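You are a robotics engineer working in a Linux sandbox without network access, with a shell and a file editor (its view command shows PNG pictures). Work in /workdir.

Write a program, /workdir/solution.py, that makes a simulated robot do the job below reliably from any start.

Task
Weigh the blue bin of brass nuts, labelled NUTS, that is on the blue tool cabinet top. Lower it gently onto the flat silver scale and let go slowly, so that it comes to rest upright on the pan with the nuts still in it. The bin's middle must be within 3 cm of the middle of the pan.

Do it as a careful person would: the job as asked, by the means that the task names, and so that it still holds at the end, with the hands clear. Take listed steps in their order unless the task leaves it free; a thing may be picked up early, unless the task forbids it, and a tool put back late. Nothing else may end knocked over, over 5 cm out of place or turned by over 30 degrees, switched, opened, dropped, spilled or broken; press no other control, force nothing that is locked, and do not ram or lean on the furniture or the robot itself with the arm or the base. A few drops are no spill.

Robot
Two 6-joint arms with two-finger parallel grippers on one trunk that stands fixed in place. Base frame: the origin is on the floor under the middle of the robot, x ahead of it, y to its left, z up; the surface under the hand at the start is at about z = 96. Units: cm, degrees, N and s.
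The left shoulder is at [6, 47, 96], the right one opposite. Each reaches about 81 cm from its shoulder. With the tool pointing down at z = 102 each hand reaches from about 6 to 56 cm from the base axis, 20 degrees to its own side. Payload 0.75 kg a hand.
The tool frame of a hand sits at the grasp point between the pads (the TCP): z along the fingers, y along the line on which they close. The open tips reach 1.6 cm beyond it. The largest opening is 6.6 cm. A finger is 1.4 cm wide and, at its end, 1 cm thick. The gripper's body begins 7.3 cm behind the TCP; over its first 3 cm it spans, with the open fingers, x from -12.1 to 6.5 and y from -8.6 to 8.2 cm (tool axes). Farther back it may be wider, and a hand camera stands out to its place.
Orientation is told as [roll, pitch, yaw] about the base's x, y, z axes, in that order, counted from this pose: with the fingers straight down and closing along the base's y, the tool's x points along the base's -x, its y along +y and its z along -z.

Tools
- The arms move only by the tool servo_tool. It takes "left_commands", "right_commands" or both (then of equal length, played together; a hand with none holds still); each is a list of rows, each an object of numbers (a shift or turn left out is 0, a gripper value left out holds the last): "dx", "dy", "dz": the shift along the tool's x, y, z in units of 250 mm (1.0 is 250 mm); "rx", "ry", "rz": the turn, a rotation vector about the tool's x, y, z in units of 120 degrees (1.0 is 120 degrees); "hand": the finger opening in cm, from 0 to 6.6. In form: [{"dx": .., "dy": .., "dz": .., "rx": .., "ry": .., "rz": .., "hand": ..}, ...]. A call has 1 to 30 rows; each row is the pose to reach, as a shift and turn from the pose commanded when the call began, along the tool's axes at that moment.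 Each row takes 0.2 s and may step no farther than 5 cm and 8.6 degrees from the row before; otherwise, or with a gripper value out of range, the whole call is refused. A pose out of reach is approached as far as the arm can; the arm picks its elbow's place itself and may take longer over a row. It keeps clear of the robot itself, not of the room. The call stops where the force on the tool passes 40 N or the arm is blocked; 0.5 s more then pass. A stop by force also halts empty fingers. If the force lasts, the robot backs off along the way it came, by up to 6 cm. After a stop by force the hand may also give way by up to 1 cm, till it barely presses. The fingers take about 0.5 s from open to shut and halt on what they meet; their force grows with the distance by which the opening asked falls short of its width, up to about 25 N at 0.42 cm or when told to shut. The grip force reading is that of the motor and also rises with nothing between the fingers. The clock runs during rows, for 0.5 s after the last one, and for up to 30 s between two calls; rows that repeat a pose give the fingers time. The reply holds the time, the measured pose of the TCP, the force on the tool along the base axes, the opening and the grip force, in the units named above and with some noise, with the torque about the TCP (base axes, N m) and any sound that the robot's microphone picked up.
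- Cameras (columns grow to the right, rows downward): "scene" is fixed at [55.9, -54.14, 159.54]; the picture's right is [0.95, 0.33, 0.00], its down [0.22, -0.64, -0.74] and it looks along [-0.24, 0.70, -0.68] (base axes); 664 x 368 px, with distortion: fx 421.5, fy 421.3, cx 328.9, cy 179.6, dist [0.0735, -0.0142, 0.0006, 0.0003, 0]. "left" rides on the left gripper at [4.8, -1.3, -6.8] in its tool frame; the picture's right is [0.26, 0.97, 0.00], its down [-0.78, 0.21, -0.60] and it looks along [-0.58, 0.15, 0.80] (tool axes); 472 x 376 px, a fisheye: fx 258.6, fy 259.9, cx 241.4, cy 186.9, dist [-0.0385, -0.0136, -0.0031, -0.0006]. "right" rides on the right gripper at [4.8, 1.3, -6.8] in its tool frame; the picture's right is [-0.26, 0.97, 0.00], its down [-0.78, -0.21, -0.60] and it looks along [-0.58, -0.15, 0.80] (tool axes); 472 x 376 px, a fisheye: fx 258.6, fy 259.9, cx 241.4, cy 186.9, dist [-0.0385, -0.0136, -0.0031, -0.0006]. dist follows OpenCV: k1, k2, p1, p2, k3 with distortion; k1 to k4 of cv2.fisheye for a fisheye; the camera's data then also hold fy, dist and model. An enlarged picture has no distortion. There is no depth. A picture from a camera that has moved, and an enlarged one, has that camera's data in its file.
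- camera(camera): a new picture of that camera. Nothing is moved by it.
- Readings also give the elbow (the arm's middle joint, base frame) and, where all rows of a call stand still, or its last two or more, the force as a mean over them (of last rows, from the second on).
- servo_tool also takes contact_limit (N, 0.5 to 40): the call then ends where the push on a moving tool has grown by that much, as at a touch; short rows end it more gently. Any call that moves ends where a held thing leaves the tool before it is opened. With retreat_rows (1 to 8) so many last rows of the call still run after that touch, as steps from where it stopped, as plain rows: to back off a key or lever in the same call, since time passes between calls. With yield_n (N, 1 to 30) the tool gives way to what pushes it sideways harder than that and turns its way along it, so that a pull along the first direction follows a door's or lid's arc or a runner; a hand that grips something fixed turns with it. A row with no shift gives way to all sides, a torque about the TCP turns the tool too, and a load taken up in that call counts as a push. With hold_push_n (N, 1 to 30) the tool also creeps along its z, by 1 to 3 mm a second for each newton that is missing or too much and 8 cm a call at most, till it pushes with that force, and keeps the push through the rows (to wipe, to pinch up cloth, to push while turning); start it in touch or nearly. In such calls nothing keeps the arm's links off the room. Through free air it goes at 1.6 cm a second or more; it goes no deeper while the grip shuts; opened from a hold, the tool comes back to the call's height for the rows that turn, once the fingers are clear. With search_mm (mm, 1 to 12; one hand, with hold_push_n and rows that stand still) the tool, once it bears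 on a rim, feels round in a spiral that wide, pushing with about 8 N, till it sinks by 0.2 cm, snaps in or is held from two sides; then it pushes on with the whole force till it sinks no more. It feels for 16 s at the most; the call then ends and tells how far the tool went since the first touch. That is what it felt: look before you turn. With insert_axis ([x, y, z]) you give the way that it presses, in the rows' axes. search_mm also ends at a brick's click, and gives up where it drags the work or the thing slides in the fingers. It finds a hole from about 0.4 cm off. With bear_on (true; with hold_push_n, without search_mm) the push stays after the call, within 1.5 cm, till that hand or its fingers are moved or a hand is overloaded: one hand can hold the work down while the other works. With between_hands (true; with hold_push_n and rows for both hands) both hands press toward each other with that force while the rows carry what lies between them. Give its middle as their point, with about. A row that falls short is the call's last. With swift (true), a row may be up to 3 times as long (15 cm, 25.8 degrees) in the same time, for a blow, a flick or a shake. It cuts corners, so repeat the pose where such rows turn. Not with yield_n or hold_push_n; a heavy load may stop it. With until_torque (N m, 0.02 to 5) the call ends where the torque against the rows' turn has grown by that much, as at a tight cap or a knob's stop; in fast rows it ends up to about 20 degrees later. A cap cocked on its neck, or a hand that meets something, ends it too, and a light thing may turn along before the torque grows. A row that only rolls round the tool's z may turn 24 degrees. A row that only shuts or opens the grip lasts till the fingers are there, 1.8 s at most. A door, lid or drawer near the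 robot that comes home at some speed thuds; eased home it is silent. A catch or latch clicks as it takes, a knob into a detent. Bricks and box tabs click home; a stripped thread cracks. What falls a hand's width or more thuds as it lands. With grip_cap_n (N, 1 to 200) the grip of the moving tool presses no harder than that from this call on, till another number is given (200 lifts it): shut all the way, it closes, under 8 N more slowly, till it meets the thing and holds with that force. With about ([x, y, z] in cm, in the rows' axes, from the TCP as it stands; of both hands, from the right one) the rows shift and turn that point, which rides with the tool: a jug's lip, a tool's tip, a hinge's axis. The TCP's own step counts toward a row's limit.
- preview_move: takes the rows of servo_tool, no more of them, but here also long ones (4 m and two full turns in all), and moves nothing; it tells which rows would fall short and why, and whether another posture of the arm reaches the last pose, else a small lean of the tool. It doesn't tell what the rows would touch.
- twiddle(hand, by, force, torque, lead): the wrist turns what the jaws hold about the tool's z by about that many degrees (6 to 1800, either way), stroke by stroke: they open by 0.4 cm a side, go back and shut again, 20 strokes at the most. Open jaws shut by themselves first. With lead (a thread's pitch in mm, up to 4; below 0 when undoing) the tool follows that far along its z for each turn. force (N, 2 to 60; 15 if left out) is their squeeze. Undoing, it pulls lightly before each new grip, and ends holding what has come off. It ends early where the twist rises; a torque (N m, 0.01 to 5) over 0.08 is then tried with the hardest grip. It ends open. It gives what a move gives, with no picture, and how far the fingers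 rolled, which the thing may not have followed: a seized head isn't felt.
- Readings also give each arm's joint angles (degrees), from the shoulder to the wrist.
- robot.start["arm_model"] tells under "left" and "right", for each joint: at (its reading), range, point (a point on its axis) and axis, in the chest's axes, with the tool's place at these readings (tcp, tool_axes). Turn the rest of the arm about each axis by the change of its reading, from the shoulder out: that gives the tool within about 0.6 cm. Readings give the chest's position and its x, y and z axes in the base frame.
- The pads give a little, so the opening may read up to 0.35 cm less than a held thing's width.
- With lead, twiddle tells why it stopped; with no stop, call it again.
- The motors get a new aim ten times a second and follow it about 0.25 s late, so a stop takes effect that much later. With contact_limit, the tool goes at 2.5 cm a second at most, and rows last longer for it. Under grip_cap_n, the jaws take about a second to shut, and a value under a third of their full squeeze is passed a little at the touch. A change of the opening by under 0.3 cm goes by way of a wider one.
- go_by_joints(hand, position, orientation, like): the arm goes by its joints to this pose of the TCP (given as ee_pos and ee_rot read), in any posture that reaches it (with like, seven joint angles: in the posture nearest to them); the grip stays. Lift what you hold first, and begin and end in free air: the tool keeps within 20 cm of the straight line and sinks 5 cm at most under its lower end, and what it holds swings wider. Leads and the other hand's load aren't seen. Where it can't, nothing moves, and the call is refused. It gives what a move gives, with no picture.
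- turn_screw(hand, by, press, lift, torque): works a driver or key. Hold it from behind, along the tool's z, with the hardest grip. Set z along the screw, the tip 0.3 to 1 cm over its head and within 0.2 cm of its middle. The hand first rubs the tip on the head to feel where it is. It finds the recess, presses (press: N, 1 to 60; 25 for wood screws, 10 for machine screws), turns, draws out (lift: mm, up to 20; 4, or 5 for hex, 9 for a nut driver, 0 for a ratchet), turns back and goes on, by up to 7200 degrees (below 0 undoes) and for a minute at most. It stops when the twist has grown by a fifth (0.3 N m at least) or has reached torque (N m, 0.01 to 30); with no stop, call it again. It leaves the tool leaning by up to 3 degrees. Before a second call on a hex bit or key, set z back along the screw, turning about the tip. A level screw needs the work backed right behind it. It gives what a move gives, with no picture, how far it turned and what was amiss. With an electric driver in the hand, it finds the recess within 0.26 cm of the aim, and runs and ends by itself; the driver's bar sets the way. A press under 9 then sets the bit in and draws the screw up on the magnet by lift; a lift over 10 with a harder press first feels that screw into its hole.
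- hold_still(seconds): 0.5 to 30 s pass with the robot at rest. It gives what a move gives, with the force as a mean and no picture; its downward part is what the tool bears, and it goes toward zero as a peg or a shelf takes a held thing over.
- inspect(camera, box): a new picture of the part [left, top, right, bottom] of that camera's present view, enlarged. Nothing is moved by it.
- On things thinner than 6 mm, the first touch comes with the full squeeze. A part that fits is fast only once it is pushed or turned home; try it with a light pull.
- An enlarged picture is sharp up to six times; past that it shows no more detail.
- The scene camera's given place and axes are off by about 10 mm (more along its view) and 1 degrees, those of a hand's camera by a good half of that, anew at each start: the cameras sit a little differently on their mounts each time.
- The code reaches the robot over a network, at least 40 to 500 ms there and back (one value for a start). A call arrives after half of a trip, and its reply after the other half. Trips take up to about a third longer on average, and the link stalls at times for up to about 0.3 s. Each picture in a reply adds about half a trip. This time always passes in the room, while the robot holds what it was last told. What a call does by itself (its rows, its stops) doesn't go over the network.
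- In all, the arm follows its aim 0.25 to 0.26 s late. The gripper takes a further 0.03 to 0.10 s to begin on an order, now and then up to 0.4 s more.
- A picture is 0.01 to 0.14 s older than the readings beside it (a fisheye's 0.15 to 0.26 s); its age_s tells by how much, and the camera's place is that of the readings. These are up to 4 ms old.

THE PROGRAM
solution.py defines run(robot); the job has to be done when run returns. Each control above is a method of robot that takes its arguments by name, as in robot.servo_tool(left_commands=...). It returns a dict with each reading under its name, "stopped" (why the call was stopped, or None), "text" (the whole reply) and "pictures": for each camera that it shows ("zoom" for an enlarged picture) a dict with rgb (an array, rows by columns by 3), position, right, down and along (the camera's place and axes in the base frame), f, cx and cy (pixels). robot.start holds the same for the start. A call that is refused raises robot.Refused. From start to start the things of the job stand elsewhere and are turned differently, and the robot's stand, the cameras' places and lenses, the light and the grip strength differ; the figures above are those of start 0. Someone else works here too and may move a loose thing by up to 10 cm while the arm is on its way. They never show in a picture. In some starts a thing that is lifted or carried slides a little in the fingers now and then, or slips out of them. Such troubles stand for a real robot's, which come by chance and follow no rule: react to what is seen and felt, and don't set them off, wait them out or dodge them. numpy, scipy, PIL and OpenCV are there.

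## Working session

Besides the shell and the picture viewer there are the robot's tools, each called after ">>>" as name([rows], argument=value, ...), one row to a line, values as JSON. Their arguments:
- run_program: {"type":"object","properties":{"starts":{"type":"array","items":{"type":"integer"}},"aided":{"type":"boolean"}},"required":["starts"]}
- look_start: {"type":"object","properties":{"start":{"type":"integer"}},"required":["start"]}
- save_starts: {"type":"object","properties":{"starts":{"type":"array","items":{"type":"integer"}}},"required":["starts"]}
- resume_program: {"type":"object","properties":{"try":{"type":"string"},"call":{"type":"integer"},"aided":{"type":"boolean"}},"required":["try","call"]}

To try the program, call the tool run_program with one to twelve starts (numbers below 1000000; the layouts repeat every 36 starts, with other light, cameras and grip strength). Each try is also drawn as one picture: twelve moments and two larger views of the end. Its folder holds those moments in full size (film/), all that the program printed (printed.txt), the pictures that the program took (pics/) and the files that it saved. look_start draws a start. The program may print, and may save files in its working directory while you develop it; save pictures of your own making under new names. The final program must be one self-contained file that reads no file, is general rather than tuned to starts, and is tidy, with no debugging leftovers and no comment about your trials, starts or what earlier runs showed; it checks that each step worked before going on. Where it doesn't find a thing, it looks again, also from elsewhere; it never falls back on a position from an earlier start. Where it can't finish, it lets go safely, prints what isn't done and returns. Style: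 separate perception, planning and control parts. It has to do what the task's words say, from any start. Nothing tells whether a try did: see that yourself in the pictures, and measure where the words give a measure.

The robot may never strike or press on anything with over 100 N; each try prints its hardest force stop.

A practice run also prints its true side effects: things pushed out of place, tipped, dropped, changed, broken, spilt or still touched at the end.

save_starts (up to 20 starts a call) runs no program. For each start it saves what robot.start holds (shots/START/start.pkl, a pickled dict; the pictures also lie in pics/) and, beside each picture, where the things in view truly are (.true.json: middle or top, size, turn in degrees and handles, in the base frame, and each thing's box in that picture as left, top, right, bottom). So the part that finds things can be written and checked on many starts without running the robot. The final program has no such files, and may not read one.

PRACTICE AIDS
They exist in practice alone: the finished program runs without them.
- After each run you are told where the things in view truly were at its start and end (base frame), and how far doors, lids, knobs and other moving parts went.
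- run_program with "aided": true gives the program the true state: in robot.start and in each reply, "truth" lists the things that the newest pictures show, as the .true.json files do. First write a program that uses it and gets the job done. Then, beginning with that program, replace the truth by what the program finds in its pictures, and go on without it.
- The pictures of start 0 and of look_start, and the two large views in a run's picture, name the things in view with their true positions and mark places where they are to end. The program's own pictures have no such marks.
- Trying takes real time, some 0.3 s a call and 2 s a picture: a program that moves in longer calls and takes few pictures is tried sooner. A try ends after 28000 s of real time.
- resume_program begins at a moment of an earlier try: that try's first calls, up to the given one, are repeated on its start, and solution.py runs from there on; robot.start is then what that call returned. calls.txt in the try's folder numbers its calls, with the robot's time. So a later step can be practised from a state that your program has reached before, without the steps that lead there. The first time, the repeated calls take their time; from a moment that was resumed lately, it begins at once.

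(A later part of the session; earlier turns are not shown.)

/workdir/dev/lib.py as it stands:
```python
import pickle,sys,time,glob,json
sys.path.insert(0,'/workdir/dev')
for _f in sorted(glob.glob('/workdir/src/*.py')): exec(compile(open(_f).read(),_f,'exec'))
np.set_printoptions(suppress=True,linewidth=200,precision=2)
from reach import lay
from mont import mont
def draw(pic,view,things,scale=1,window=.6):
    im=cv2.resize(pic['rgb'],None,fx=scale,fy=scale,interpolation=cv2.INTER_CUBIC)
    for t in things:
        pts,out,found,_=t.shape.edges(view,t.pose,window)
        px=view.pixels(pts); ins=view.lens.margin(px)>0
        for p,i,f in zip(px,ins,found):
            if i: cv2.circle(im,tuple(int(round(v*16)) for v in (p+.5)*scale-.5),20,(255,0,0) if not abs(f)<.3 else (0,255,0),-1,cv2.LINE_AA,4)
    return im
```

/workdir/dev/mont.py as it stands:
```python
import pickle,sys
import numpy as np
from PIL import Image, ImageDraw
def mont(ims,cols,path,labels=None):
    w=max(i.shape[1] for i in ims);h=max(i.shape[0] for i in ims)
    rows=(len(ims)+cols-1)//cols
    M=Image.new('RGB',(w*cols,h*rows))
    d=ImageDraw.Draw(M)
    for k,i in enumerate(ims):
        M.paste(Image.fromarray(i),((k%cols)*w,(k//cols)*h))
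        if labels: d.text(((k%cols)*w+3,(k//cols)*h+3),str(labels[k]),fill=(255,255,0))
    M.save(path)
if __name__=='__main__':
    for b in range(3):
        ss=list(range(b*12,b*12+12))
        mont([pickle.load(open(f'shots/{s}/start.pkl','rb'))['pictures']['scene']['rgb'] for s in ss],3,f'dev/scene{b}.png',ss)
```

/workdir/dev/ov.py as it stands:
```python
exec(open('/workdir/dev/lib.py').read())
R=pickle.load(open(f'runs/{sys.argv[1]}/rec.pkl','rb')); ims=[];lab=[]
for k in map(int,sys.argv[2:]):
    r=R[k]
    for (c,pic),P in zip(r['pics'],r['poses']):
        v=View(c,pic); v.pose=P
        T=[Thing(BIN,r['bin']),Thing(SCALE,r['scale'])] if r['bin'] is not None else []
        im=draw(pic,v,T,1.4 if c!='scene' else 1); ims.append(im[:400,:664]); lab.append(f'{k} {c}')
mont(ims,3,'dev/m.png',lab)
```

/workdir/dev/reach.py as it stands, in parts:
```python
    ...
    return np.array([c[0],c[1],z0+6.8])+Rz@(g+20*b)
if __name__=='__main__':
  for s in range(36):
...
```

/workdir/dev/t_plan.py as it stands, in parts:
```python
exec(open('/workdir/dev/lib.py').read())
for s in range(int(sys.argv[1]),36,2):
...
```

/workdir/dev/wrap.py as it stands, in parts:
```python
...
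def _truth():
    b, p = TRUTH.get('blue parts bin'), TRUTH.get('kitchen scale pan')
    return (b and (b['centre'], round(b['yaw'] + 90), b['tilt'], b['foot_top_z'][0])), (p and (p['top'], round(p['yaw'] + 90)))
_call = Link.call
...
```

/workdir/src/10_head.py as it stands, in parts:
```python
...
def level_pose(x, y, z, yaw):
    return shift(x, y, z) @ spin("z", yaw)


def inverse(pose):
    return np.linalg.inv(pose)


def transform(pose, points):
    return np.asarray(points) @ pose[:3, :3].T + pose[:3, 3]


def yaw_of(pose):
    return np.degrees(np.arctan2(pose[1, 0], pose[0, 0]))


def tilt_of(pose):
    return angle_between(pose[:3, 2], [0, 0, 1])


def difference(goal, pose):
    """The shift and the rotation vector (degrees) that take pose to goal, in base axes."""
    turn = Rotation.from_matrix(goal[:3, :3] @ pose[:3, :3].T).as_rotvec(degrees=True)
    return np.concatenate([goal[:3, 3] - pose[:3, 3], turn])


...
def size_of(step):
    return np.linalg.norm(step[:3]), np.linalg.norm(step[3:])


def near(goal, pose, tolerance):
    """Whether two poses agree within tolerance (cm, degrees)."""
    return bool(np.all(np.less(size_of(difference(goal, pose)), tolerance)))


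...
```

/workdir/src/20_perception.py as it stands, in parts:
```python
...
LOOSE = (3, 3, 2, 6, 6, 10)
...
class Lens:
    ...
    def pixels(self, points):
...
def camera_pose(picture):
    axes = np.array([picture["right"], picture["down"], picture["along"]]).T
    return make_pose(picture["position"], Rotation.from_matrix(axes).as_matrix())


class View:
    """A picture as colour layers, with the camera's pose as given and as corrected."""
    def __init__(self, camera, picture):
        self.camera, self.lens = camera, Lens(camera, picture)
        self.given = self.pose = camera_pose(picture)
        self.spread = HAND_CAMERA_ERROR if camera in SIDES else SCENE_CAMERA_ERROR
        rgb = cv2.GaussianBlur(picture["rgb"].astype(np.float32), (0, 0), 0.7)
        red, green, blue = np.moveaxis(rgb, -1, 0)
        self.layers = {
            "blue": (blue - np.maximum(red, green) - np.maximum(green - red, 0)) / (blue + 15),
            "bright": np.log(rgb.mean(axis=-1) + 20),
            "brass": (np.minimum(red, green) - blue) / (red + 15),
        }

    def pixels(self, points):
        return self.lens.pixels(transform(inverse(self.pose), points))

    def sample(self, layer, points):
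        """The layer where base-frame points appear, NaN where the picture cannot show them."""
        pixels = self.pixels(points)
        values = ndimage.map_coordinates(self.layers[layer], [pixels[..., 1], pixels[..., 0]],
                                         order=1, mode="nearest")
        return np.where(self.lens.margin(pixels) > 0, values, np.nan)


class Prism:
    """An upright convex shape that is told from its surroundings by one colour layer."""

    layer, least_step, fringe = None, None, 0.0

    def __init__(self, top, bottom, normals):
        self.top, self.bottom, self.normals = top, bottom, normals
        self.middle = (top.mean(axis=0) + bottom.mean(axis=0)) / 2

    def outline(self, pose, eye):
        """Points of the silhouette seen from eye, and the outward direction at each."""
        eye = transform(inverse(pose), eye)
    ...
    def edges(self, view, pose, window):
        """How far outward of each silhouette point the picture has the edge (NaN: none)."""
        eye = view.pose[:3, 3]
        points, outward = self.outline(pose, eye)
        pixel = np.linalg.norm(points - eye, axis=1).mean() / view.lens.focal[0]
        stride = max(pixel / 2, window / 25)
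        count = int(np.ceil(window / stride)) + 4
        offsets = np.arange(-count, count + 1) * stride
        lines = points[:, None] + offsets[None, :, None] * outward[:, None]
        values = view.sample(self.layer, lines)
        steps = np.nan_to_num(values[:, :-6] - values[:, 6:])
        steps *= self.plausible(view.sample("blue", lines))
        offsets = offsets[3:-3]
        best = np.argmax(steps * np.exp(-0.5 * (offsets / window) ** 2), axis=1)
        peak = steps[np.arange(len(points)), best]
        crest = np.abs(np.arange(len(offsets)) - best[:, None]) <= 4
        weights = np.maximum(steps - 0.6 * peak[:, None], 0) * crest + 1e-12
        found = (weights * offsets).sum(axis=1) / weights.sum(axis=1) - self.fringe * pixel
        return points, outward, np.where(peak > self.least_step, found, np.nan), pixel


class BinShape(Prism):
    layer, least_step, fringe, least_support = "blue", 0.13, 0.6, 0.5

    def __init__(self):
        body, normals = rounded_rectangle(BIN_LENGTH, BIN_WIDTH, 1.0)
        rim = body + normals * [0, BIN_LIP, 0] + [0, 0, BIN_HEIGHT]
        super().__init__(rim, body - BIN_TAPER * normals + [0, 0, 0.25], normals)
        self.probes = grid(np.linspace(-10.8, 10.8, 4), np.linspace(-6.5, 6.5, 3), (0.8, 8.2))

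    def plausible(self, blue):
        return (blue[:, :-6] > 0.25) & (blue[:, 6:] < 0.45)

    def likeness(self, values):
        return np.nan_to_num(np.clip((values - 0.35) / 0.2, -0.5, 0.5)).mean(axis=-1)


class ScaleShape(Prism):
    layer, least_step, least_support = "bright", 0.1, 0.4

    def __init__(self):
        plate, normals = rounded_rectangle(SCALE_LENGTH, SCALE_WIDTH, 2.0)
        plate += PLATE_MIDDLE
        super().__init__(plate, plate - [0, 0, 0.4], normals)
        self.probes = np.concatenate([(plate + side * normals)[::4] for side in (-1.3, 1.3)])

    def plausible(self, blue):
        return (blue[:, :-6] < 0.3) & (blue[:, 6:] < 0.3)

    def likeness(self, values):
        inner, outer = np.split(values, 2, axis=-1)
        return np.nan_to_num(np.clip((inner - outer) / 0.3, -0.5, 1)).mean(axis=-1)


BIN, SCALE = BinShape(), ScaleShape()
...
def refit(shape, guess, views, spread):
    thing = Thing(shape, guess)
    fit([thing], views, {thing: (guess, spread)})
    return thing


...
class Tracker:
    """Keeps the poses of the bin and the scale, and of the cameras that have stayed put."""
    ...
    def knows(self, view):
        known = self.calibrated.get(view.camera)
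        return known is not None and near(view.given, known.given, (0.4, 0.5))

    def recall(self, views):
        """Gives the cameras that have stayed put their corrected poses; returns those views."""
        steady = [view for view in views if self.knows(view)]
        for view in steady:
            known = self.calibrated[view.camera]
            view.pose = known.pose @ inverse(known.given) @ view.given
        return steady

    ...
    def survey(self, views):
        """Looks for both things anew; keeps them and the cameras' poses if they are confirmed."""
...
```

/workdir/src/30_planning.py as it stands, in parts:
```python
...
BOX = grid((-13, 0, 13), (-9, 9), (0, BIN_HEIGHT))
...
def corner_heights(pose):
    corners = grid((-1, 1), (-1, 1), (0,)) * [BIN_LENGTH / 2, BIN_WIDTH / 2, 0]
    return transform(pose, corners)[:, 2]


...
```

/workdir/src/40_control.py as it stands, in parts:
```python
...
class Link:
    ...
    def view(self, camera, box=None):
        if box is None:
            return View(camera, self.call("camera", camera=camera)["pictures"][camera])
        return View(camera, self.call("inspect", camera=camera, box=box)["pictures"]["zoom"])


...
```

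```bash
cd /workdir; head -130 runs/011_start26/log.txt | cut -c1-210 | grep -v '^  .* n[2-5] .*w 0.2' ; tail -1 runs/011_start*/log.txt; python3 dev/ov.py 011_start26 0 10 14
```

```text
== survey
  6.7 r n11 [27.28, -43.34, 134.75] [0.2, -32.2, 0.1] w 6.6 0.1 T ([55.7, -46.6, 100.4], 0, 0, 96.0) 
  13.5 l n30 [33.32, -2.36, 124.0] [-0.2, -58.8, -89.4] w 6.58 0.1 T ([55.7, -46.6, 100.4], 0, 0, 96.0) 
  14.4 l n1 [33.31, -2.37, 124.01] [-0.1, -58.8, -89.5] w 6.58 0.1 T ([55.7, -46.6, 100.4], 0, 0, 96.0) 
#0 survey ok=True 3.4s bin [ 55.99 -47.    96.  ] [ 0.   0.  -0.4] scale [ 46.78 -64.33] -0.5 sup [0.99 0.86 0.99] [0.22 0.86 1.  ] ERR [0.16 0.11 0.  ] 0.1 0.0 pan ([46.8, -63.9, 97.8], 0) free [ 55.83 -47.35 
== grasp right tilt 15 goal [ 47.19 -62.93  97.8 ] [ -0.   -0.  -15.5]
  25.0 r n27 [44.49, -46.89, 109.32] [-0.2, -15.3, 89.2] w 6.6 0.0 T ([55.7, -46.6, 100.4], 0, 0, 96.0) 
#1 follow ok=True 0.7s bin [ 55.98 -47.01  96.  ] [ 0.   0.  -0.4] scale [ 46.78 -64.33] -0.5 sup [0.98 0.92] [0.24 1.  ] ERR [0.15 0.1  0.  ] 0.1 0.0 pan ([46.8, -63.9, 97.8], 0) free [ 55.95 -46.96  96.02] [ 
  28.2 r n5 [44.66, -46.91, 107.0] [-0.2, -15.0, 89.5] w 6.6 0.0 T ([55.7, -46.6, 100.4], 0, 0, 96.0) 
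  29.9 r n5 [44.54, -46.82, 104.4] [0.1, -15.0, 89.5] w 6.6 0.0 T ([55.7, -46.6, 100.4], 0, 0, 96.0) 
  31.4 r n4 [44.47, -46.83, 102.52] [-0.1, -14.9, 89.7] w 6.6 0.0 T ([55.7, -46.6, 100.4], 0, 0, 96.0) 
#2 follow ok=True 0.8s bin [ 55.99 -47.01  96.  ] [ 0.   0.  -0.4] scale [ 46.78 -64.33] -0.5 sup [0.95 0.9 ] [0.2 1. ] ERR [ 0.16  0.1  -0.  ] 0.1 0.0 pan ([46.8, -63.9, 97.8], 0) free [ 55.97 -46.96  96.  ] [
== pinch
  42.6 r n20 [44.44, -46.87, 102.36] [-0.1, -14.9, 89.7] w 0.56 4.6 T ([55.8, -46.6, 100.4], 0, 0, 96.0) 
#3 follow ok=True 0.8s bin [ 56.15 -47.    96.  ] [ 0.   0.  -0.3] scale [ 46.78 -64.33] -0.5 sup [0.89 0.89] [0.22 1.  ] ERR [ 0.22  0.12 -0.  ] 0.2 0.0 pan ([46.8, -63.9, 97.8], 0) free [ 56.14 -46.95  95.99]
== convey
#4 follow ok=True 0.5s bin [ 55.55 -46.89  98.27] [-0.2  0.9 -0.2] scale [ 46.78 -64.33] -0.5 sup [0.89 0.91] [0.24 1.  ] ERR [ 0.19  0.13 -0.13] 0.3 -0.0 pan ([46.8, -63.9, 97.8], 0)
#5 follow ok=True 0.7s bin [ 56.11 -46.98  99.9 ] [-0.3 -0.2 -0.2] scale [ 46.78 -64.33] -0.5 sup [0.91 0.89] [0.23 1.  ] ERR [ 0.16  0.16 -0.11] 0.3 0.4 pan ([46.8, -63.9, 97.8], 0)
#6 follow ok=True 0.4s bin [ 51.59 -47.05  99.92] [-0.1  0.  -0.4] scale [ 46.78 -64.33] -0.5 sup [0.93 0.87] [0.18 1.  ] ERR [0.16 0.13 0.02] 0.1 0.1 pan ([46.8, -63.9, 97.8], 0)
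#7 follow ok=True 0.4s bin [ 47.14 -46.92 100.08] [-0.7 -0.6 -0.4] scale [ 46.78 -64.33] -0.5 sup [0.99 0.77] [0.12 1.  ] ERR [ 0.17  0.06 -0.03] 0.1 -0.1 pan ([46.8, -63.9, 97.8], 0)
#8 follow ok=True 0.4s bin [ 46.97 -52.29 100.21] [-0.6 -0.8 -5.4] scale [ 46.78 -64.33] -0.5 sup [0.93 0.54] [0.12 0.65] ERR [ 0.13 -0.    0.01] 0.1 0.1 pan ([46.8, -63.9, 97.8], 0)
#9 follow ok=True 0.6s bin [ 47.23 -57.96  99.79] [ -0.9  -0.7 -10.9] scale [ 46.78 -64.33] -0.5 sup [0.76 0.85] [0.3  0.54] ERR [ 0.26 -0.15 -0.01] -0.3 -0.9 pan ([46.8, -63.9, 97.8], 0)
#10 follow ok=True 0.6s bin [ 47.05 -62.48 100.04] [  3.1   1.7 -15.2] scale [ 46.78 -64.33] -0.5 sup [0.81 0.93] [0.54 0.36] ERR [ 0.12 -0.01  0.23] 0.3 0.5 pan ([46.8, -63.9, 97.8], 0)
== set_down
#11 follow ok=True 0.7s bin [ 47.15 -63.34  99.39] [ -3.7   0.9 -15.2] scale [ 46.78 -64.33] -0.5 sup [0.63 0.93] [0.5  0.39] ERR [ 0.11 -0.35  0.48] 0.4 2.8 pan ([46.8, -63.9, 97.8], 0)
#12 follow ok=True 0.4s bin [ 47.45 -63.55 100.65] [ -2.1  -2.2 -15.9] scale [ 46.78 -64.33] -0.5 sup [0.08 0.87] [0.03 0.36] ERR [ 0.25 -0.81  2.15] -0.4 -0.9 pan ([46.8, -63.9, 97.8], 0)
  87.6 r n3 [36.13, -59.46, 104.97] [-1.8, -19.9, 74.1] w 0.35 32.9 T ([47.1, -62.1, 102.8], -16, 5, 97.7) 
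  88.7 r n2 [36.11, -59.22, 104.74] [-0.4, -20.8, 74.3] w 0.43 33.3 T ([47.0, -61.7, 102.5], -15, 3, 97.8) 
  89.8 r n2 [36.11, -59.14, 104.57] [0.1, -21.0, 74.3] w 0.48 32.0 T ([47.1, -61.6, 102.4], -15, 2, 97.8) 
#13 follow ok=True 0.4s bin [ 47.47 -62.85  99.67] [ -1.9  -2.7 -15.2] scale [ 46.78 -64.33] -0.5 sup [0.12 0.89] [0.04 0.39] ERR [ 0.22 -0.62  1.66] 0.3 1.3 pan ([46.8, -63.9, 97.8], 0)
  92.3 r n3 [36.06, -59.24, 104.68] [3.9, -22.8, 73.3] w 0.7 33.1 T ([47.0, -61.7, 102.5], -14, 3, 97.8) 
#14 follow ok=True 0.4s bin [ 47.43 -63.02  99.69] [ -2.3  -2.6 -15. ] scale [ 46.78 -64.33] -0.5 sup [0.19 0.81] [0.05 0.42] ERR [ 0.3  -0.66  1.58] -0.5 0.5 pan ([46.8, -63.9, 97.8], 0)
  94.8 r n3 [36.12, -59.45, 104.79] [8.3, -24.9, 71.6] w 1.01 32.9 T ([47.1, -61.8, 102.6], -14, 4, 97.8) 
!! set_down: the bin has slipped out
== let_go
== release
  101.3 r n26 [36.22, -59.5, 104.07] [10.6, -25.4, 69.8] w 6.59 0.0 T ([47.2, -61.8, 102.2], -13, 0, 97.8) 
== withdraw
  103.0 r n5 [36.08, -59.39, 105.96] [11.7, -25.7, 69.5] w 6.59 0.1 T ([47.2, -61.8, 102.2], -13, 0, 97.8) 
  104.8 r n5 [36.19, -59.6, 108.52] [11.2, -25.2, 69.6] w 6.59 0.1 T ([47.2, -61.8, 102.2], -13, 0, 97.8) 
  106.5 r n5 [36.24, -59.51, 110.99] [10.7, -25.5, 69.9] w 6.59 0.1 T ([47.2, -61.8, 102.2], -13, 0, 97.8) 
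== survey
  111.9 r n23 [27.25, -43.23, 135.18] [-0.5, -31.9, 0.2] w 6.59 0.1 T ([47.2, -61.8, 102.2], -13, 0, 97.8) 
#15 survey ok=True 3.3s bin [ 47.18 -62.67  98.66] [ -2.3   1.  -13.1] scale [ 46.78 -64.33] -0.5 sup [0.97 0.89 1.  ] [0.23 0.23 0.36] ERR [ 0.1  -0.28  0.86] 0.4 2.5 pan ([46.8, -63.9, 97.8], 0) free [ 47.27 
== survey
  121.2 r n16 [42.07, -42.42, 127.61] [-0.5, -31.2, -49.3] w 6.59 0.1 T ([47.2, -61.8, 102.2], -13, 0, 97.8) 
  123.0 l n5 [28.49, -7.55, 124.95] [1.7, -60.1, -81.9] w 6.58 0.1 T ([47.2, -61.8, 102.2], -13, 0, 97.8) 
#16 survey ok=True 3.8s bin [ 47.4  -62.74  98.33] [ -2.6   0.4 -13.1] scale [ 46.78 -64.33] -0.5 sup [0.92 0.98 1.  ] [0.2  0.2  0.36] ERR [ 0.29 -0.32  0.52] 0.4 2.6 pan ([46.8, -63.9, 97.8], 0) free [ 47.5  
== grasp right tilt 15 goal [ 47.19 -62.93  97.8 ] [ -0.   -0.  -15.5]
  134.6 r n30 [36.81, -58.29, 113.32] [-1.7, -14.4, 65.8] w 6.59 0.0 T ([47.2, -61.8, 102.2], -13, 0, 97.8) 
  136.9 r n8 [36.24, -59.76, 111.79] [0.2, -13.4, 76.1] w 6.59 0.0 T ([47.2, -61.8, 102.2], -13, 0, 97.8) 
#17 follow ok=True 0.5s bin [ 47.33 -62.73  98.32] [ -2.7   0.1 -13.2] scale [ 46.78 -64.33] -0.5 sup [0.94 0.79] [0.24 0.39] ERR [ 0.2  -0.3   0.51] 0.3 2.7 pan ([46.8, -63.9, 97.8], 0) free [ 47.33 -62.73  98
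  139.9 r n5 [36.4, -60.02, 109.42] [0.4, -13.1, 76.4] w 6.59 0.2 T ([47.2, -61.8, 102.2], -13, 0, 97.8) 
  141.6 r n5 [36.45, -59.98, 106.69] [0.7, -12.8, 76.4] w 6.59 0.0 T ([47.2, -61.8, 102.2], -13, 0, 97.8) 
  143.2 r n4 [36.26, -59.91, 104.5] [1.0, -12.6, 76.6] w 6.59 0.1 T ([47.2, -61.8, 102.2], -13, 0, 97.8) 
  144.3 r n2 [36.23, -59.77, 104.67] [0.7, -12.3, 76.9] w 6.59 0.1 T ([47.2, -61.8, 102.2], -13, 0, 97.8) 
#18 follow ok=True 0.7s bin [ 47.35 -62.74  98.31] [ -2.7   0.3 -13.2] scale [ 46.78 -64.33] -0.5 sup [0.93 0.79] [0.24 0.39] ERR [ 0.23 -0.3   0.51] 0.3 2.7 pan ([46.8, -63.9, 97.8], 0) free [ 47.35 -62.74  98
== pinch
  150.5 r n20 [36.21, -59.86, 105.13] [-0.6, -11.8, 76.9] w 0.35 33.2 T ([47.3, -61.8, 102.4], -12, 1, 97.7) 
#19 follow ok=True 0.6s bin [ 47.26 -62.66  98.49] [ -2.7   1.5 -12.7] scale [ 46.78 -64.33] -0.5 sup [0.87 0.93] [0.28 0.41] ERR [ 0.12 -0.25  0.48] -0.2 2.1 pan ([46.8, -63.9, 97.8], 0) free [ 47.26 -62.66  9
== convey
#20 follow ok=True 0.6s bin [ 47.05 -62.81  98.82] [ -3.2   0.3 -12.3] scale [ 46.78 -64.33] -0.5 sup [0.63 0.78] [0.3  0.39] ERR [ 0.13 -0.44  0.72] 0.2 0.3 pan ([46.8, -63.9, 97.8], 0)
== set_down
#21 follow ok=True 0.5s bin [ 47.28 -62.44  99.28] [  4.2   1.3 -15.8] scale [ 46.78 -64.33] -0.5 sup [0.88 0.93] [0.2  0.35] ERR [ 0.1  -0.25  0.77] 0.8 -1.6 pan ([46.8, -63.9, 97.8], 0)
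#22 follow ok=True 0.5s bin [ 46.98 -63.52  98.96] [ -3.7   1.1 -15.8] scale [ 46.78 -64.33] -0.5 sup [0.6  0.93] [0.22 0.35] ERR [ 0.05 -0.43  0.85] 0.7 1.8 pan ([46.8, -63.9, 97.8], 0)
#23 follow ok=True 0.4s bin [ 47.33 -62.51  99.12] [  3.5   1.1 -15.3] scale [ 46.78 -64.33] -0.5 sup [0.9  0.93] [0.22 0.38] ERR [ 0.05 -0.25  0.71] 0.2 -1.3 pan ([46.8, -63.9, 97.8], 0)
#24 follow ok=True 0.4s bin [ 46.93 -63.58  98.98] [ -3.7   1.5 -16. ] scale [ 46.78 -64.33] -0.5 sup [0.59 0.93] [0.28 0.38] ERR [ 0.03 -0.41  0.87] 0.5 1.9 pan ([46.8, -63.9, 97.8], 0)
#25 follow ok=True 0.6s bin [ 47.18 -62.7   99.23] [  2.8   1.1 -16.2] scale [ 46.78 -64.33] -0.5 sup [0.89 0.93] [0.27 0.34] ERR [ 0.01 -0.2   0.73] 0.3 -2.0 pan ([46.8, -63.9, 97.8], 0)
#26 follow ok=True 0.6s bin [ 46.89 -63.43  99.14] [ -3.7   1.1 -15.4] scale [ 46.78 -64.33] -0.5 sup [0.61 0.92] [0.28 0.35] ERR [-0.04 -0.55  0.93] 0.1 1.9 pan ([46.8, -63.9, 97.8], 0)
#27 follow ok=True 0.3s bin [ 47.55 -63.47 100.54] [ -2.3  -2.8 -16.2] scale [ 46.78 -64.33] -0.5 sup [0.15 0.88] [0.01 0.39] ERR [ 0.21 -0.9   2.03] -0.7 -2.3 pan ([46.8, -63.9, 97.8], 0)
  194.2 r n3 [36.3, -59.59, 105.14] [-1.4, -20.5, 74.2] w 0.35 33.1 T ([47.3, -61.8, 102.5], -15, 3, 97.8) 
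  195.3 r n2 [36.24, -59.56, 104.84] [-0.1, -21.0, 74.2] w 0.41 33.3 T ([47.3, -61.7, 102.3], -14, 0, 97.8) 
#28 follow ok=True 0.3s bin [ 47.76 -62.83  99.38] [ -1.9  -3.1 -14.8] scale [ 46.78 -64.33] -0.5 sup [0.17 0.89] [0.03 0.38] ERR [ 0.27 -0.49  1.57] -0.3 3.6 pan ([46.8, -63.9, 97.8], 0)
!! set_down: the bin could not be seated at its goal
== let_go
== touch_down
  198.0 r n5 [36.25, -59.59, 104.82] [-0.1, -21.0, 74.3] w 0.41 33.3 T ([47.3, -61.7, 102.2], -14, 0, 97.8) 
  199.8 r n5 [36.33, -59.64, 104.77] [-0.5, -21.0, 74.5] w 0.4 33.0 T ([47.3, -61.7, 102.2], -14, 0, 97.8) 
  201.5 r n5 [36.38, -59.65, 104.76] [-0.9, -21.1, 74.7] w 0.38 32.2 T ([47.4, -61.7, 102.2], -14, 0, 97.8) 
  203.1 r n5 [36.41, -59.65, 104.79] [-1.7, -21.1, 75.2] w 0.33 33.1 T ([47.5, -61.7, 102.2], -14, 0, 97.8) ['stops so far: 1, the hardest at 40 N', 'stopped in row 5 (right hand): the force on the tool passed 
!! touch_down: the right arm was stopped (stopped in row 5 (right hand): the force on the tool passed its limit at 40 N (the readings are from after the stop); the commanded pose is now the measured one)
== release
  209.0 r n26 [36.41, -59.67, 104.79] [-1.6, -21.1, 75.0] w 6.57 0.0 T ([47.5, -61.7, 102.2], -14, 0, 97.8) ['stops so far: 1, the hardest at 40 N']tail: option used in invalid context -- 1
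```

View /workdir/dev/m.png

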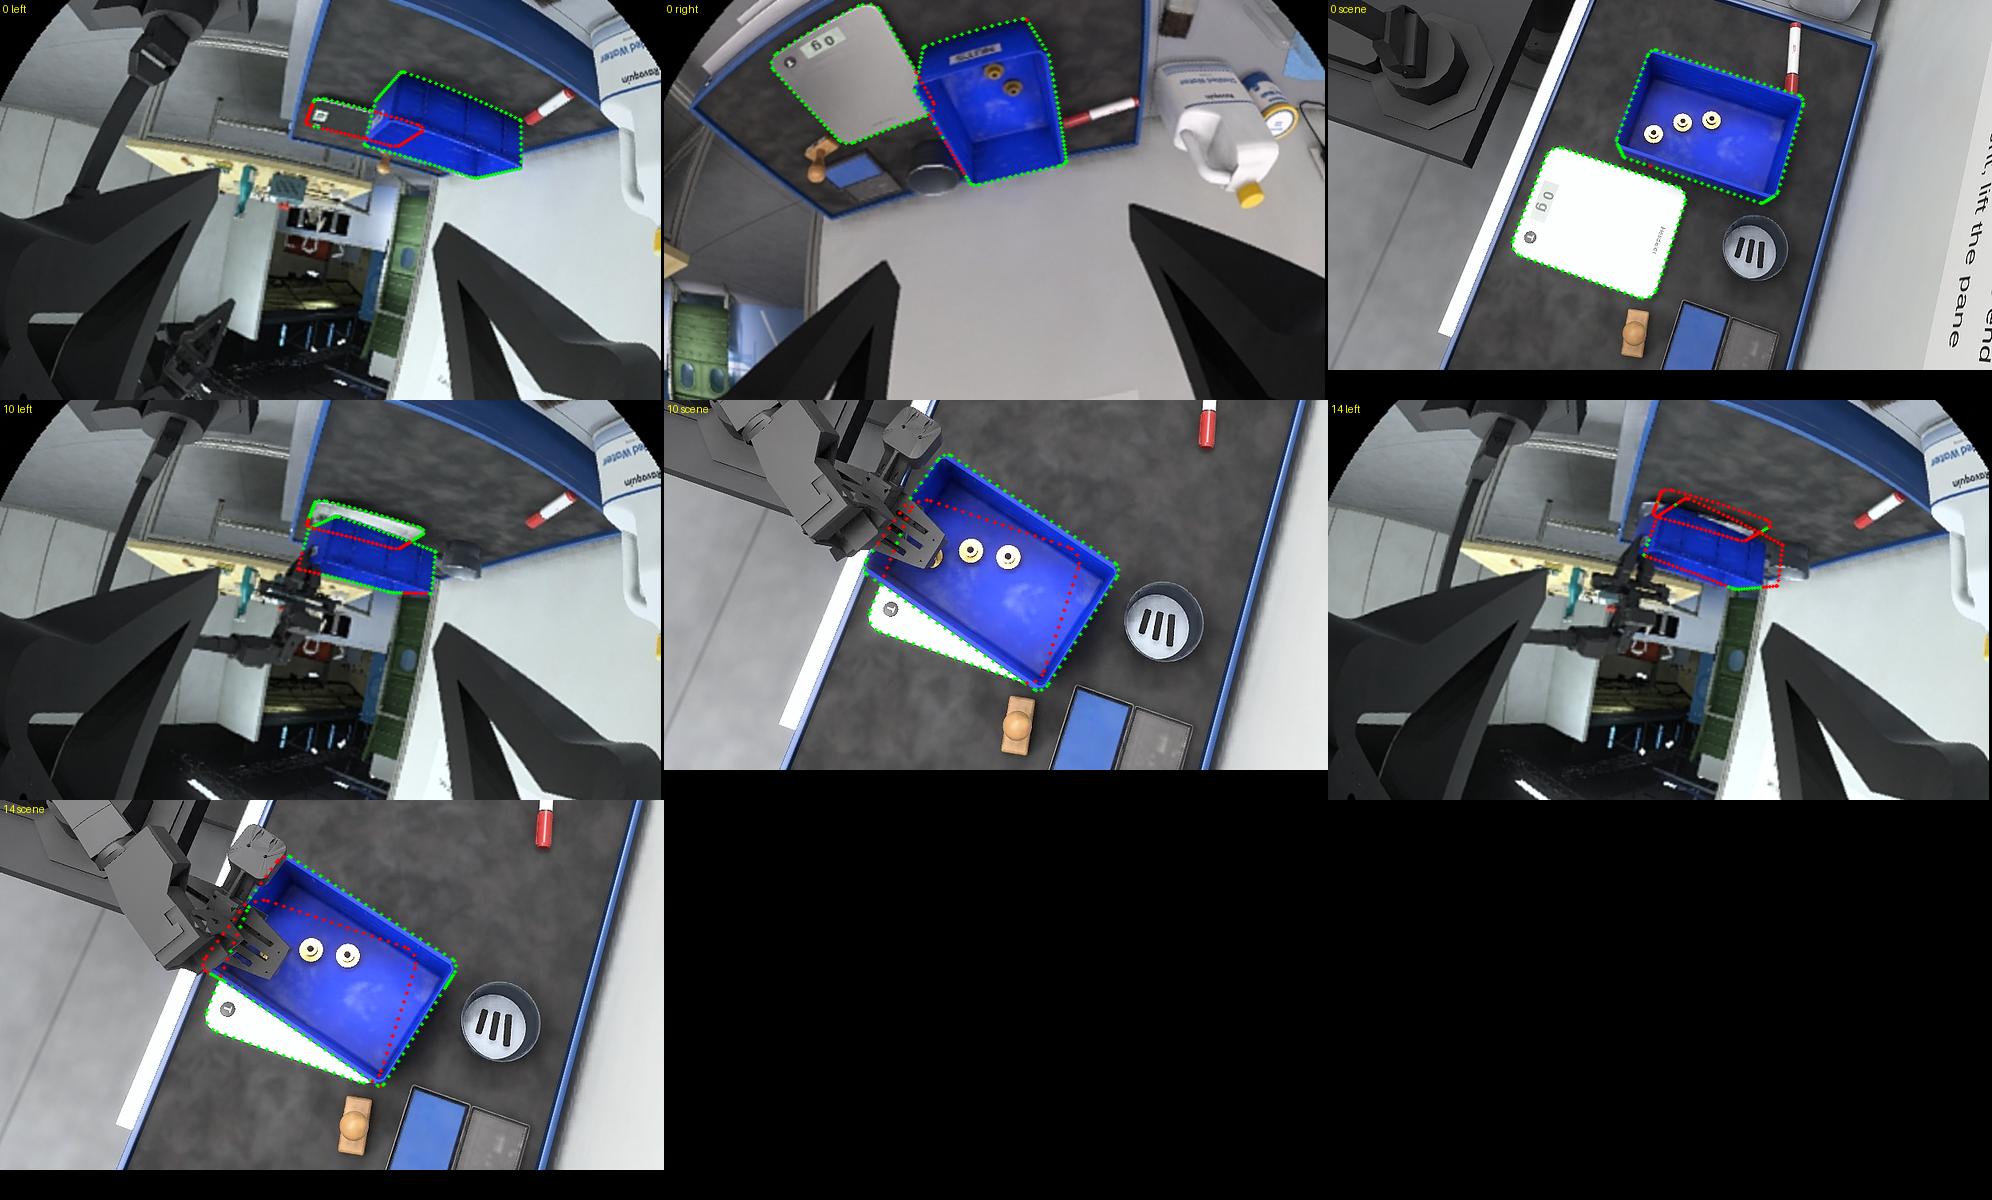

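```bash
cd /workdir; cat > dev/zo.py <<'E'
exec(open('/workdir/dev/lib.py').read())
ims=[];lab=[]
for a in sys.argv[1:]:
    run,k,cam=a.split(':'); r=pickle.load(open(f'runs/{run}/rec.pkl','rb'))[int(k)]
    for (c,pic),P in zip(r['pics'],r['poses']):
        if c[0] not in cam: continue
        v=View(c,pic); v.pose=P
        px=v.pixels(transform(r['bin'],BOX)); mid=(px.min(0)+px.max(0))/2; sc=min(560/np.ptp(px[:,0]),340/np.ptp(px[:,1]))*.85
        M=np.array([[sc,0,320-sc*mid[0]],[0,sc,200-sc*mid[1]]])
        im=cv2.warpAffine(pic['rgb'],M,(640,400),flags=cv2.INTER_CUBIC)
        pts,out,found,_=BIN.edges(v,r['bin'],.6)
        for p,f in list(zip(v.pixels(pts),found))[::2]:
            cv2.circle(im,tuple(int(round(q*16)) for q in M@[*p,1]),22,(255,0,0) if not abs(f)<.3 else (0,255,0),-1,cv2.LINE_AA,4)
        ims.append(im); lab.append(f'{run} {k} {c}')
mont(ims,3,'dev/m.png',lab)
E
python3 - <<'E'
exec(open('/workdir/dev/lib.py').read())
for run in ('011_start26','011_start14','011_start9','011_start0'):
    R=pickle.load(open(f'runs/{run}/rec.pkl','rb'))
    cam=R[1]['pics'][0][0]; p0=camera_pose(dict(R[0]['pics'])[cam])
    print(run,cam,[tuple(np.round(size_of(difference(camera_pose(dict(r['pics'])[cam]),p0)),2).tolist()) for r in R[1:18:2] if cam in dict(r['pics'])])
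E
python3 dev/zo.py 011_start26:11:ls 011_start26:21:l 011_start26:15:lrs 011_start0:14:rs 011_start9:13:l
```

```text
011_start26 left [(0.11, 0.12), (0.21, 0.21), (0.26, 0.26), (0.32, 0.31), (0.35, 0.35), (0.4, 0.39), (0.45, 0.42), (0.48, 0.46), (8.38, 9.4)]
011_start14 right [(0.13, 0.17), (0.23, 0.28), (0.25, 0.27), (0.27, 0.22), (0.28, 0.21), (0.3, 0.2), (0.32, 0.18), (0.32, 0.19), (0.33, 0.19)]
011_start9 left [(0.1, 0.31), (0.12, 0.3), (0.16, 0.32), (0.2, 0.33), (0.23, 0.36), (0.23, 0.4), (0.26, 0.42)]
011_start0 right [(0.09, 0.13), (0.2, 0.32), (0.24, 0.4), (0.31, 0.5), (0.35, 0.57), (0.38, 0.63), (0.42, 0.67)]
```

View /workdir/dev/m.png

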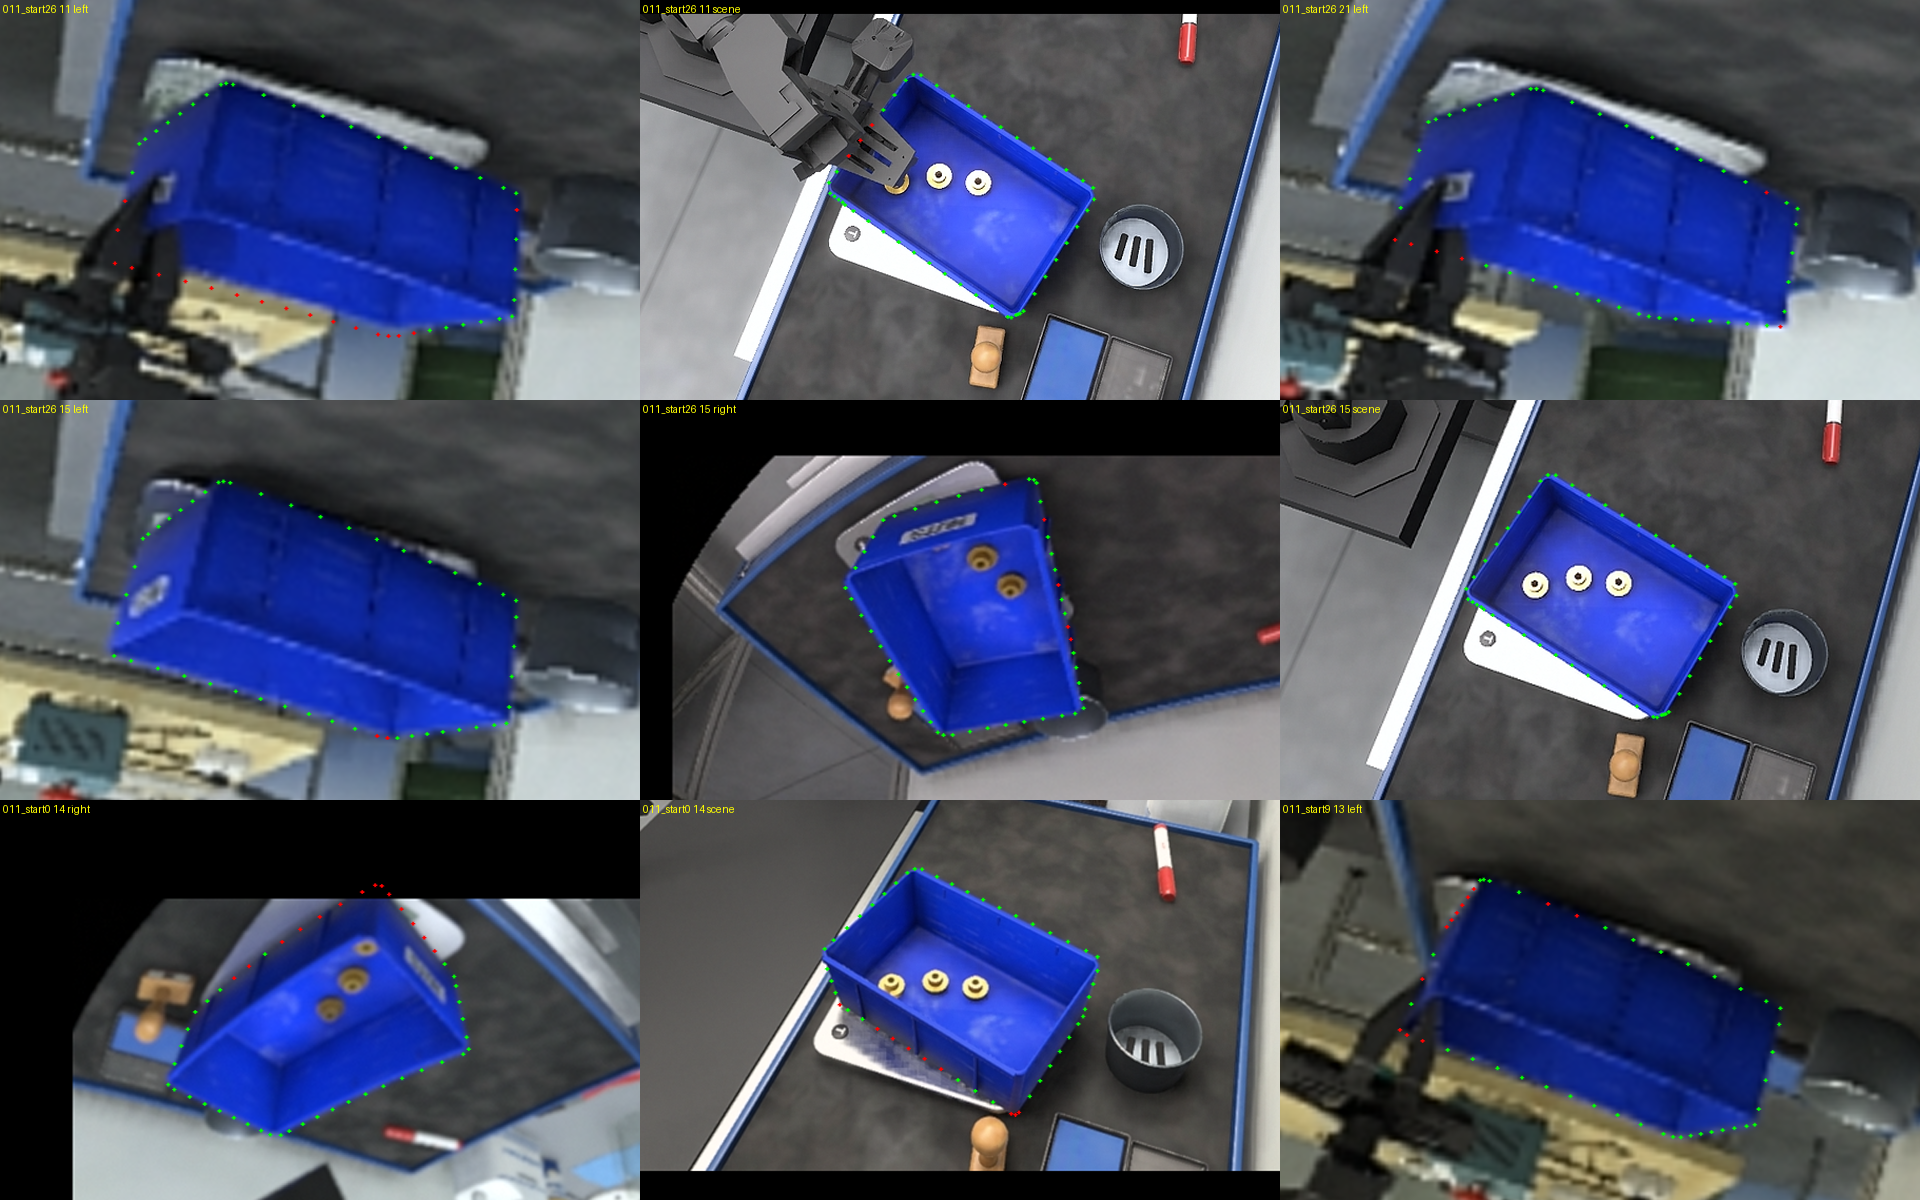

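```bash
cd /workdir; python3 - <<'E'
import json,glob,collections
seen={}
for s in range(36):
    for f in glob.glob(f'/workdir/shots/{s}/pics/*.true.json'):
        d=json.load(open(f)); d=d if isinstance(d,list) else d['things']
        for t in d:
            if 'foot_top_z' in t and t['foot_top_z'][1]>108: seen.setdefault(t['name'],{})[s]=(t['centre'],t['size'],t['foot_top_z'])
for n,v in seen.items():
    k=min(v,key=lambda s:v[s][0][0]); k2=min(v,key=lambda s:abs(v[s][0][1])); print(n,len(v),k,v[k],k2,v[k2])
E
cat > dev/replay.py <<'E'
exec(open('/workdir/dev/lib.py').read())
def truth(r):
    b,p=r['truth'].get('blue parts bin'),r['truth'].get('kitchen scale pan')
    return b,p
def replay(run,n=30,verbose=False):
    R=pickle.load(open(f'runs/{run}/rec.pkl','rb'))[:n]; T=Tracker(); E=[]
    for k,r in enumerate(R):
        views=[View(*p) for p in r['pics']]
        if r['kind']=='survey':
            ok=T.survey(views)
            if k: continue
        else:
            vs=T.recall(views); T.bin=refit(BIN,r['args'][0],vs,LOOSE)
        b,p=truth(r); rel=inverse(T.scale.pose)@T.bin.pose
        tr=transform(inverse(level_pose(*p['top'],p['yaw']+90)),b['centre'])
        e=[*(transform(rel,[0,0,4.4])-tr),(yaw_of(rel)-b['yaw']+p['yaw']+90)%180-90,tilt_of(rel)-b['tilt'],corner_heights(T.bin.pose).min()-b['foot_top_z'][0]]
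        E.append([np.hypot(*tr[:2])<6,*e])
        if verbose: print(k,np.array(E[-1]))
    E=np.array(E,float); A,B=E[E[:,0]==0,1:],E[E[:,0]==1,1:]
    print(run,'way rms',np.sqrt((A**2).mean(0)),'| landing mean',B.mean(0),'max',np.abs(B).max(0),flush=True)
if __name__=='__main__':
    exec(sys.argv[1])
    for run in sys.argv[2:]: replay(run)
E
python3 - <<'E'
s=open('/workdir/src/20_perception.py').read()
s=s.replace("near(view.given, known.given, (0.4, 0.5))","near(view.given, known.given, (2.0, 2.5))")
s=s.replace('''            "bright": np.log''','''            "tint": (blue - (red + green) / 2) / 150,
            "bright": np.log''')
s=s.replace("values = view.sample(self.layer, lines)","values = view.sample(self.edge_layer, lines)")
s=s.replace("layer, least_step, fringe = None, None, 0.0","layer = edge_layer = least_step = least_support = None\n    fringe = 0.0")
s=s.replace('layer, least_step, fringe, least_support = "blue", 0.13, 0.6, 0.5','layer, edge_layer, least_step, least_support = "blue", "tint", 0.08, 0.5')
s=s.replace('layer, least_step, least_support = "bright", 0.1, 0.4','layer, edge_layer, least_step, least_support = "bright", "bright", 0.1, 0.4')
open('/workdir/src/20_perception.py','w').write(s)
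E
export OMP_NUM_THREADS=1; RUNS="011_start0 011_start9 011_start28 011_start14 011_start26 011_start35"
python3 dev/replay.py "BIN.edge_layer='blue';BIN.fringe=.6;BIN.least_step=.13" $RUNS > /tmp/a.txt & python3 dev/replay.py "pass" $RUNS > /tmp/b.txt; wait; cat /tmp/a.txt; echo; cat /tmp/b.txt
```

```text
desk lamp 3 6 ([52.1, 95.0, 112.8], [17.0, 37.4, 45.6], [90.0, 135.6]) 26 ([57.1, 45.0, 112.8], [17.0, 37.4, 45.6], [90.0, 135.6])
lid 5 9 ([62.0, 30.0, 116.0], [4.8, 4.8, 2.2], [114.9, 117.1]) 9 ([62.0, 30.0, 116.0], [4.8, 4.8, 2.2], [114.9, 117.1])
distilled water jug 4 9 ([62.0, 30.0, 103.4], [17.0, 11.8, 26.8], [90.0, 116.8]) 9 ([62.0, 30.0, 103.4], [17.0, 11.8, 26.8], [90.0, 116.8])
011_start0 way rms [0.15 0.39 0.23 0.3  1.   0.23] | landing mean [ 0.06  0.23 -0.2   0.5  -0.54 -0.09] max [0.09 0.27 0.23 0.67 1.14 0.17]
011_start9 way rms [0.32 0.21 0.17 0.32 0.53 0.13] | landing mean [ 0.26 -0.57 -0.27 -0.    0.32 -0.29] max [0.28 0.63 0.3  0.16 0.39 0.34]
011_start28 way rms [0.11 0.07 0.13 0.37 0.71 0.19] | landing mean [ 0.05  0.11  0.15  0.3  -0.55  0.17] max [0.14 0.23 0.29 1.24 1.51 0.55]
011_start14 way rms [0.22 0.4  0.21 0.6  0.88 0.32] | landing mean [ 0.12 -0.04  0.15  0.07  0.29  0.06] max [0.18 0.08 0.25 0.33 1.23 0.15]
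011_start26 way rms [0.18 0.12 0.06 0.21 0.46 0.1 ] | landing mean [ 0.12 -0.34  0.61  0.25  0.95  0.33] max [0.41 0.72 1.13 0.76 3.06 1.07]
011_start35 way rms [0.06 0.23 0.09 0.49 1.05 0.17] | landing mean [ 0.18 -0.13  0.2  -1.26 -0.97  0.45] max [0.35 0.24 0.3  3.44 2.55 0.8 ]

011_start0 way rms [0.14 0.37 0.13 0.49 0.77 0.11] | landing mean [-0.03  0.2  -0.29 -0.03 -0.56 -0.19] max [0.05 0.21 0.31 0.18 0.89 0.26]
011_start9 way rms [0.21 0.08 0.11 0.32 0.41 0.09] | landing mean [ 0.11 -0.22 -0.07  0.3   0.19 -0.09] max [0.14 0.23 0.09 0.42 0.23 0.1 ]
011_start28 way rms [0.14 0.13 0.21 0.37 0.63 0.31] | landing mean [ 0.07  0.1   0.13  0.15 -0.76  0.2 ] max [0.15 0.19 0.23 0.7  1.57 0.47]
011_start14 way rms [0.06 0.17 0.13 0.37 1.14 0.12] | landing mean [ 0.1  -0.06  0.15 -0.21  0.61 -0.01] max [0.18 0.12 0.23 0.75 1.57 0.19]
011_start26 way rms [0.17 0.13 0.09 0.23 1.81 0.38] | landing mean [ 0.16 -0.55  0.41  0.06  1.48  0.11] max [0.48 0.82 1.57 0.72 4.11 0.99]
011_start35 way rms [0.08 0.17 0.09 0.4  0.96 0.14] | landing mean [ 0.09 -0.11  0.17 -0.3  -0.33  0.24] max [0.22 0.17 0.25 3.47 2.17 0.36]
```

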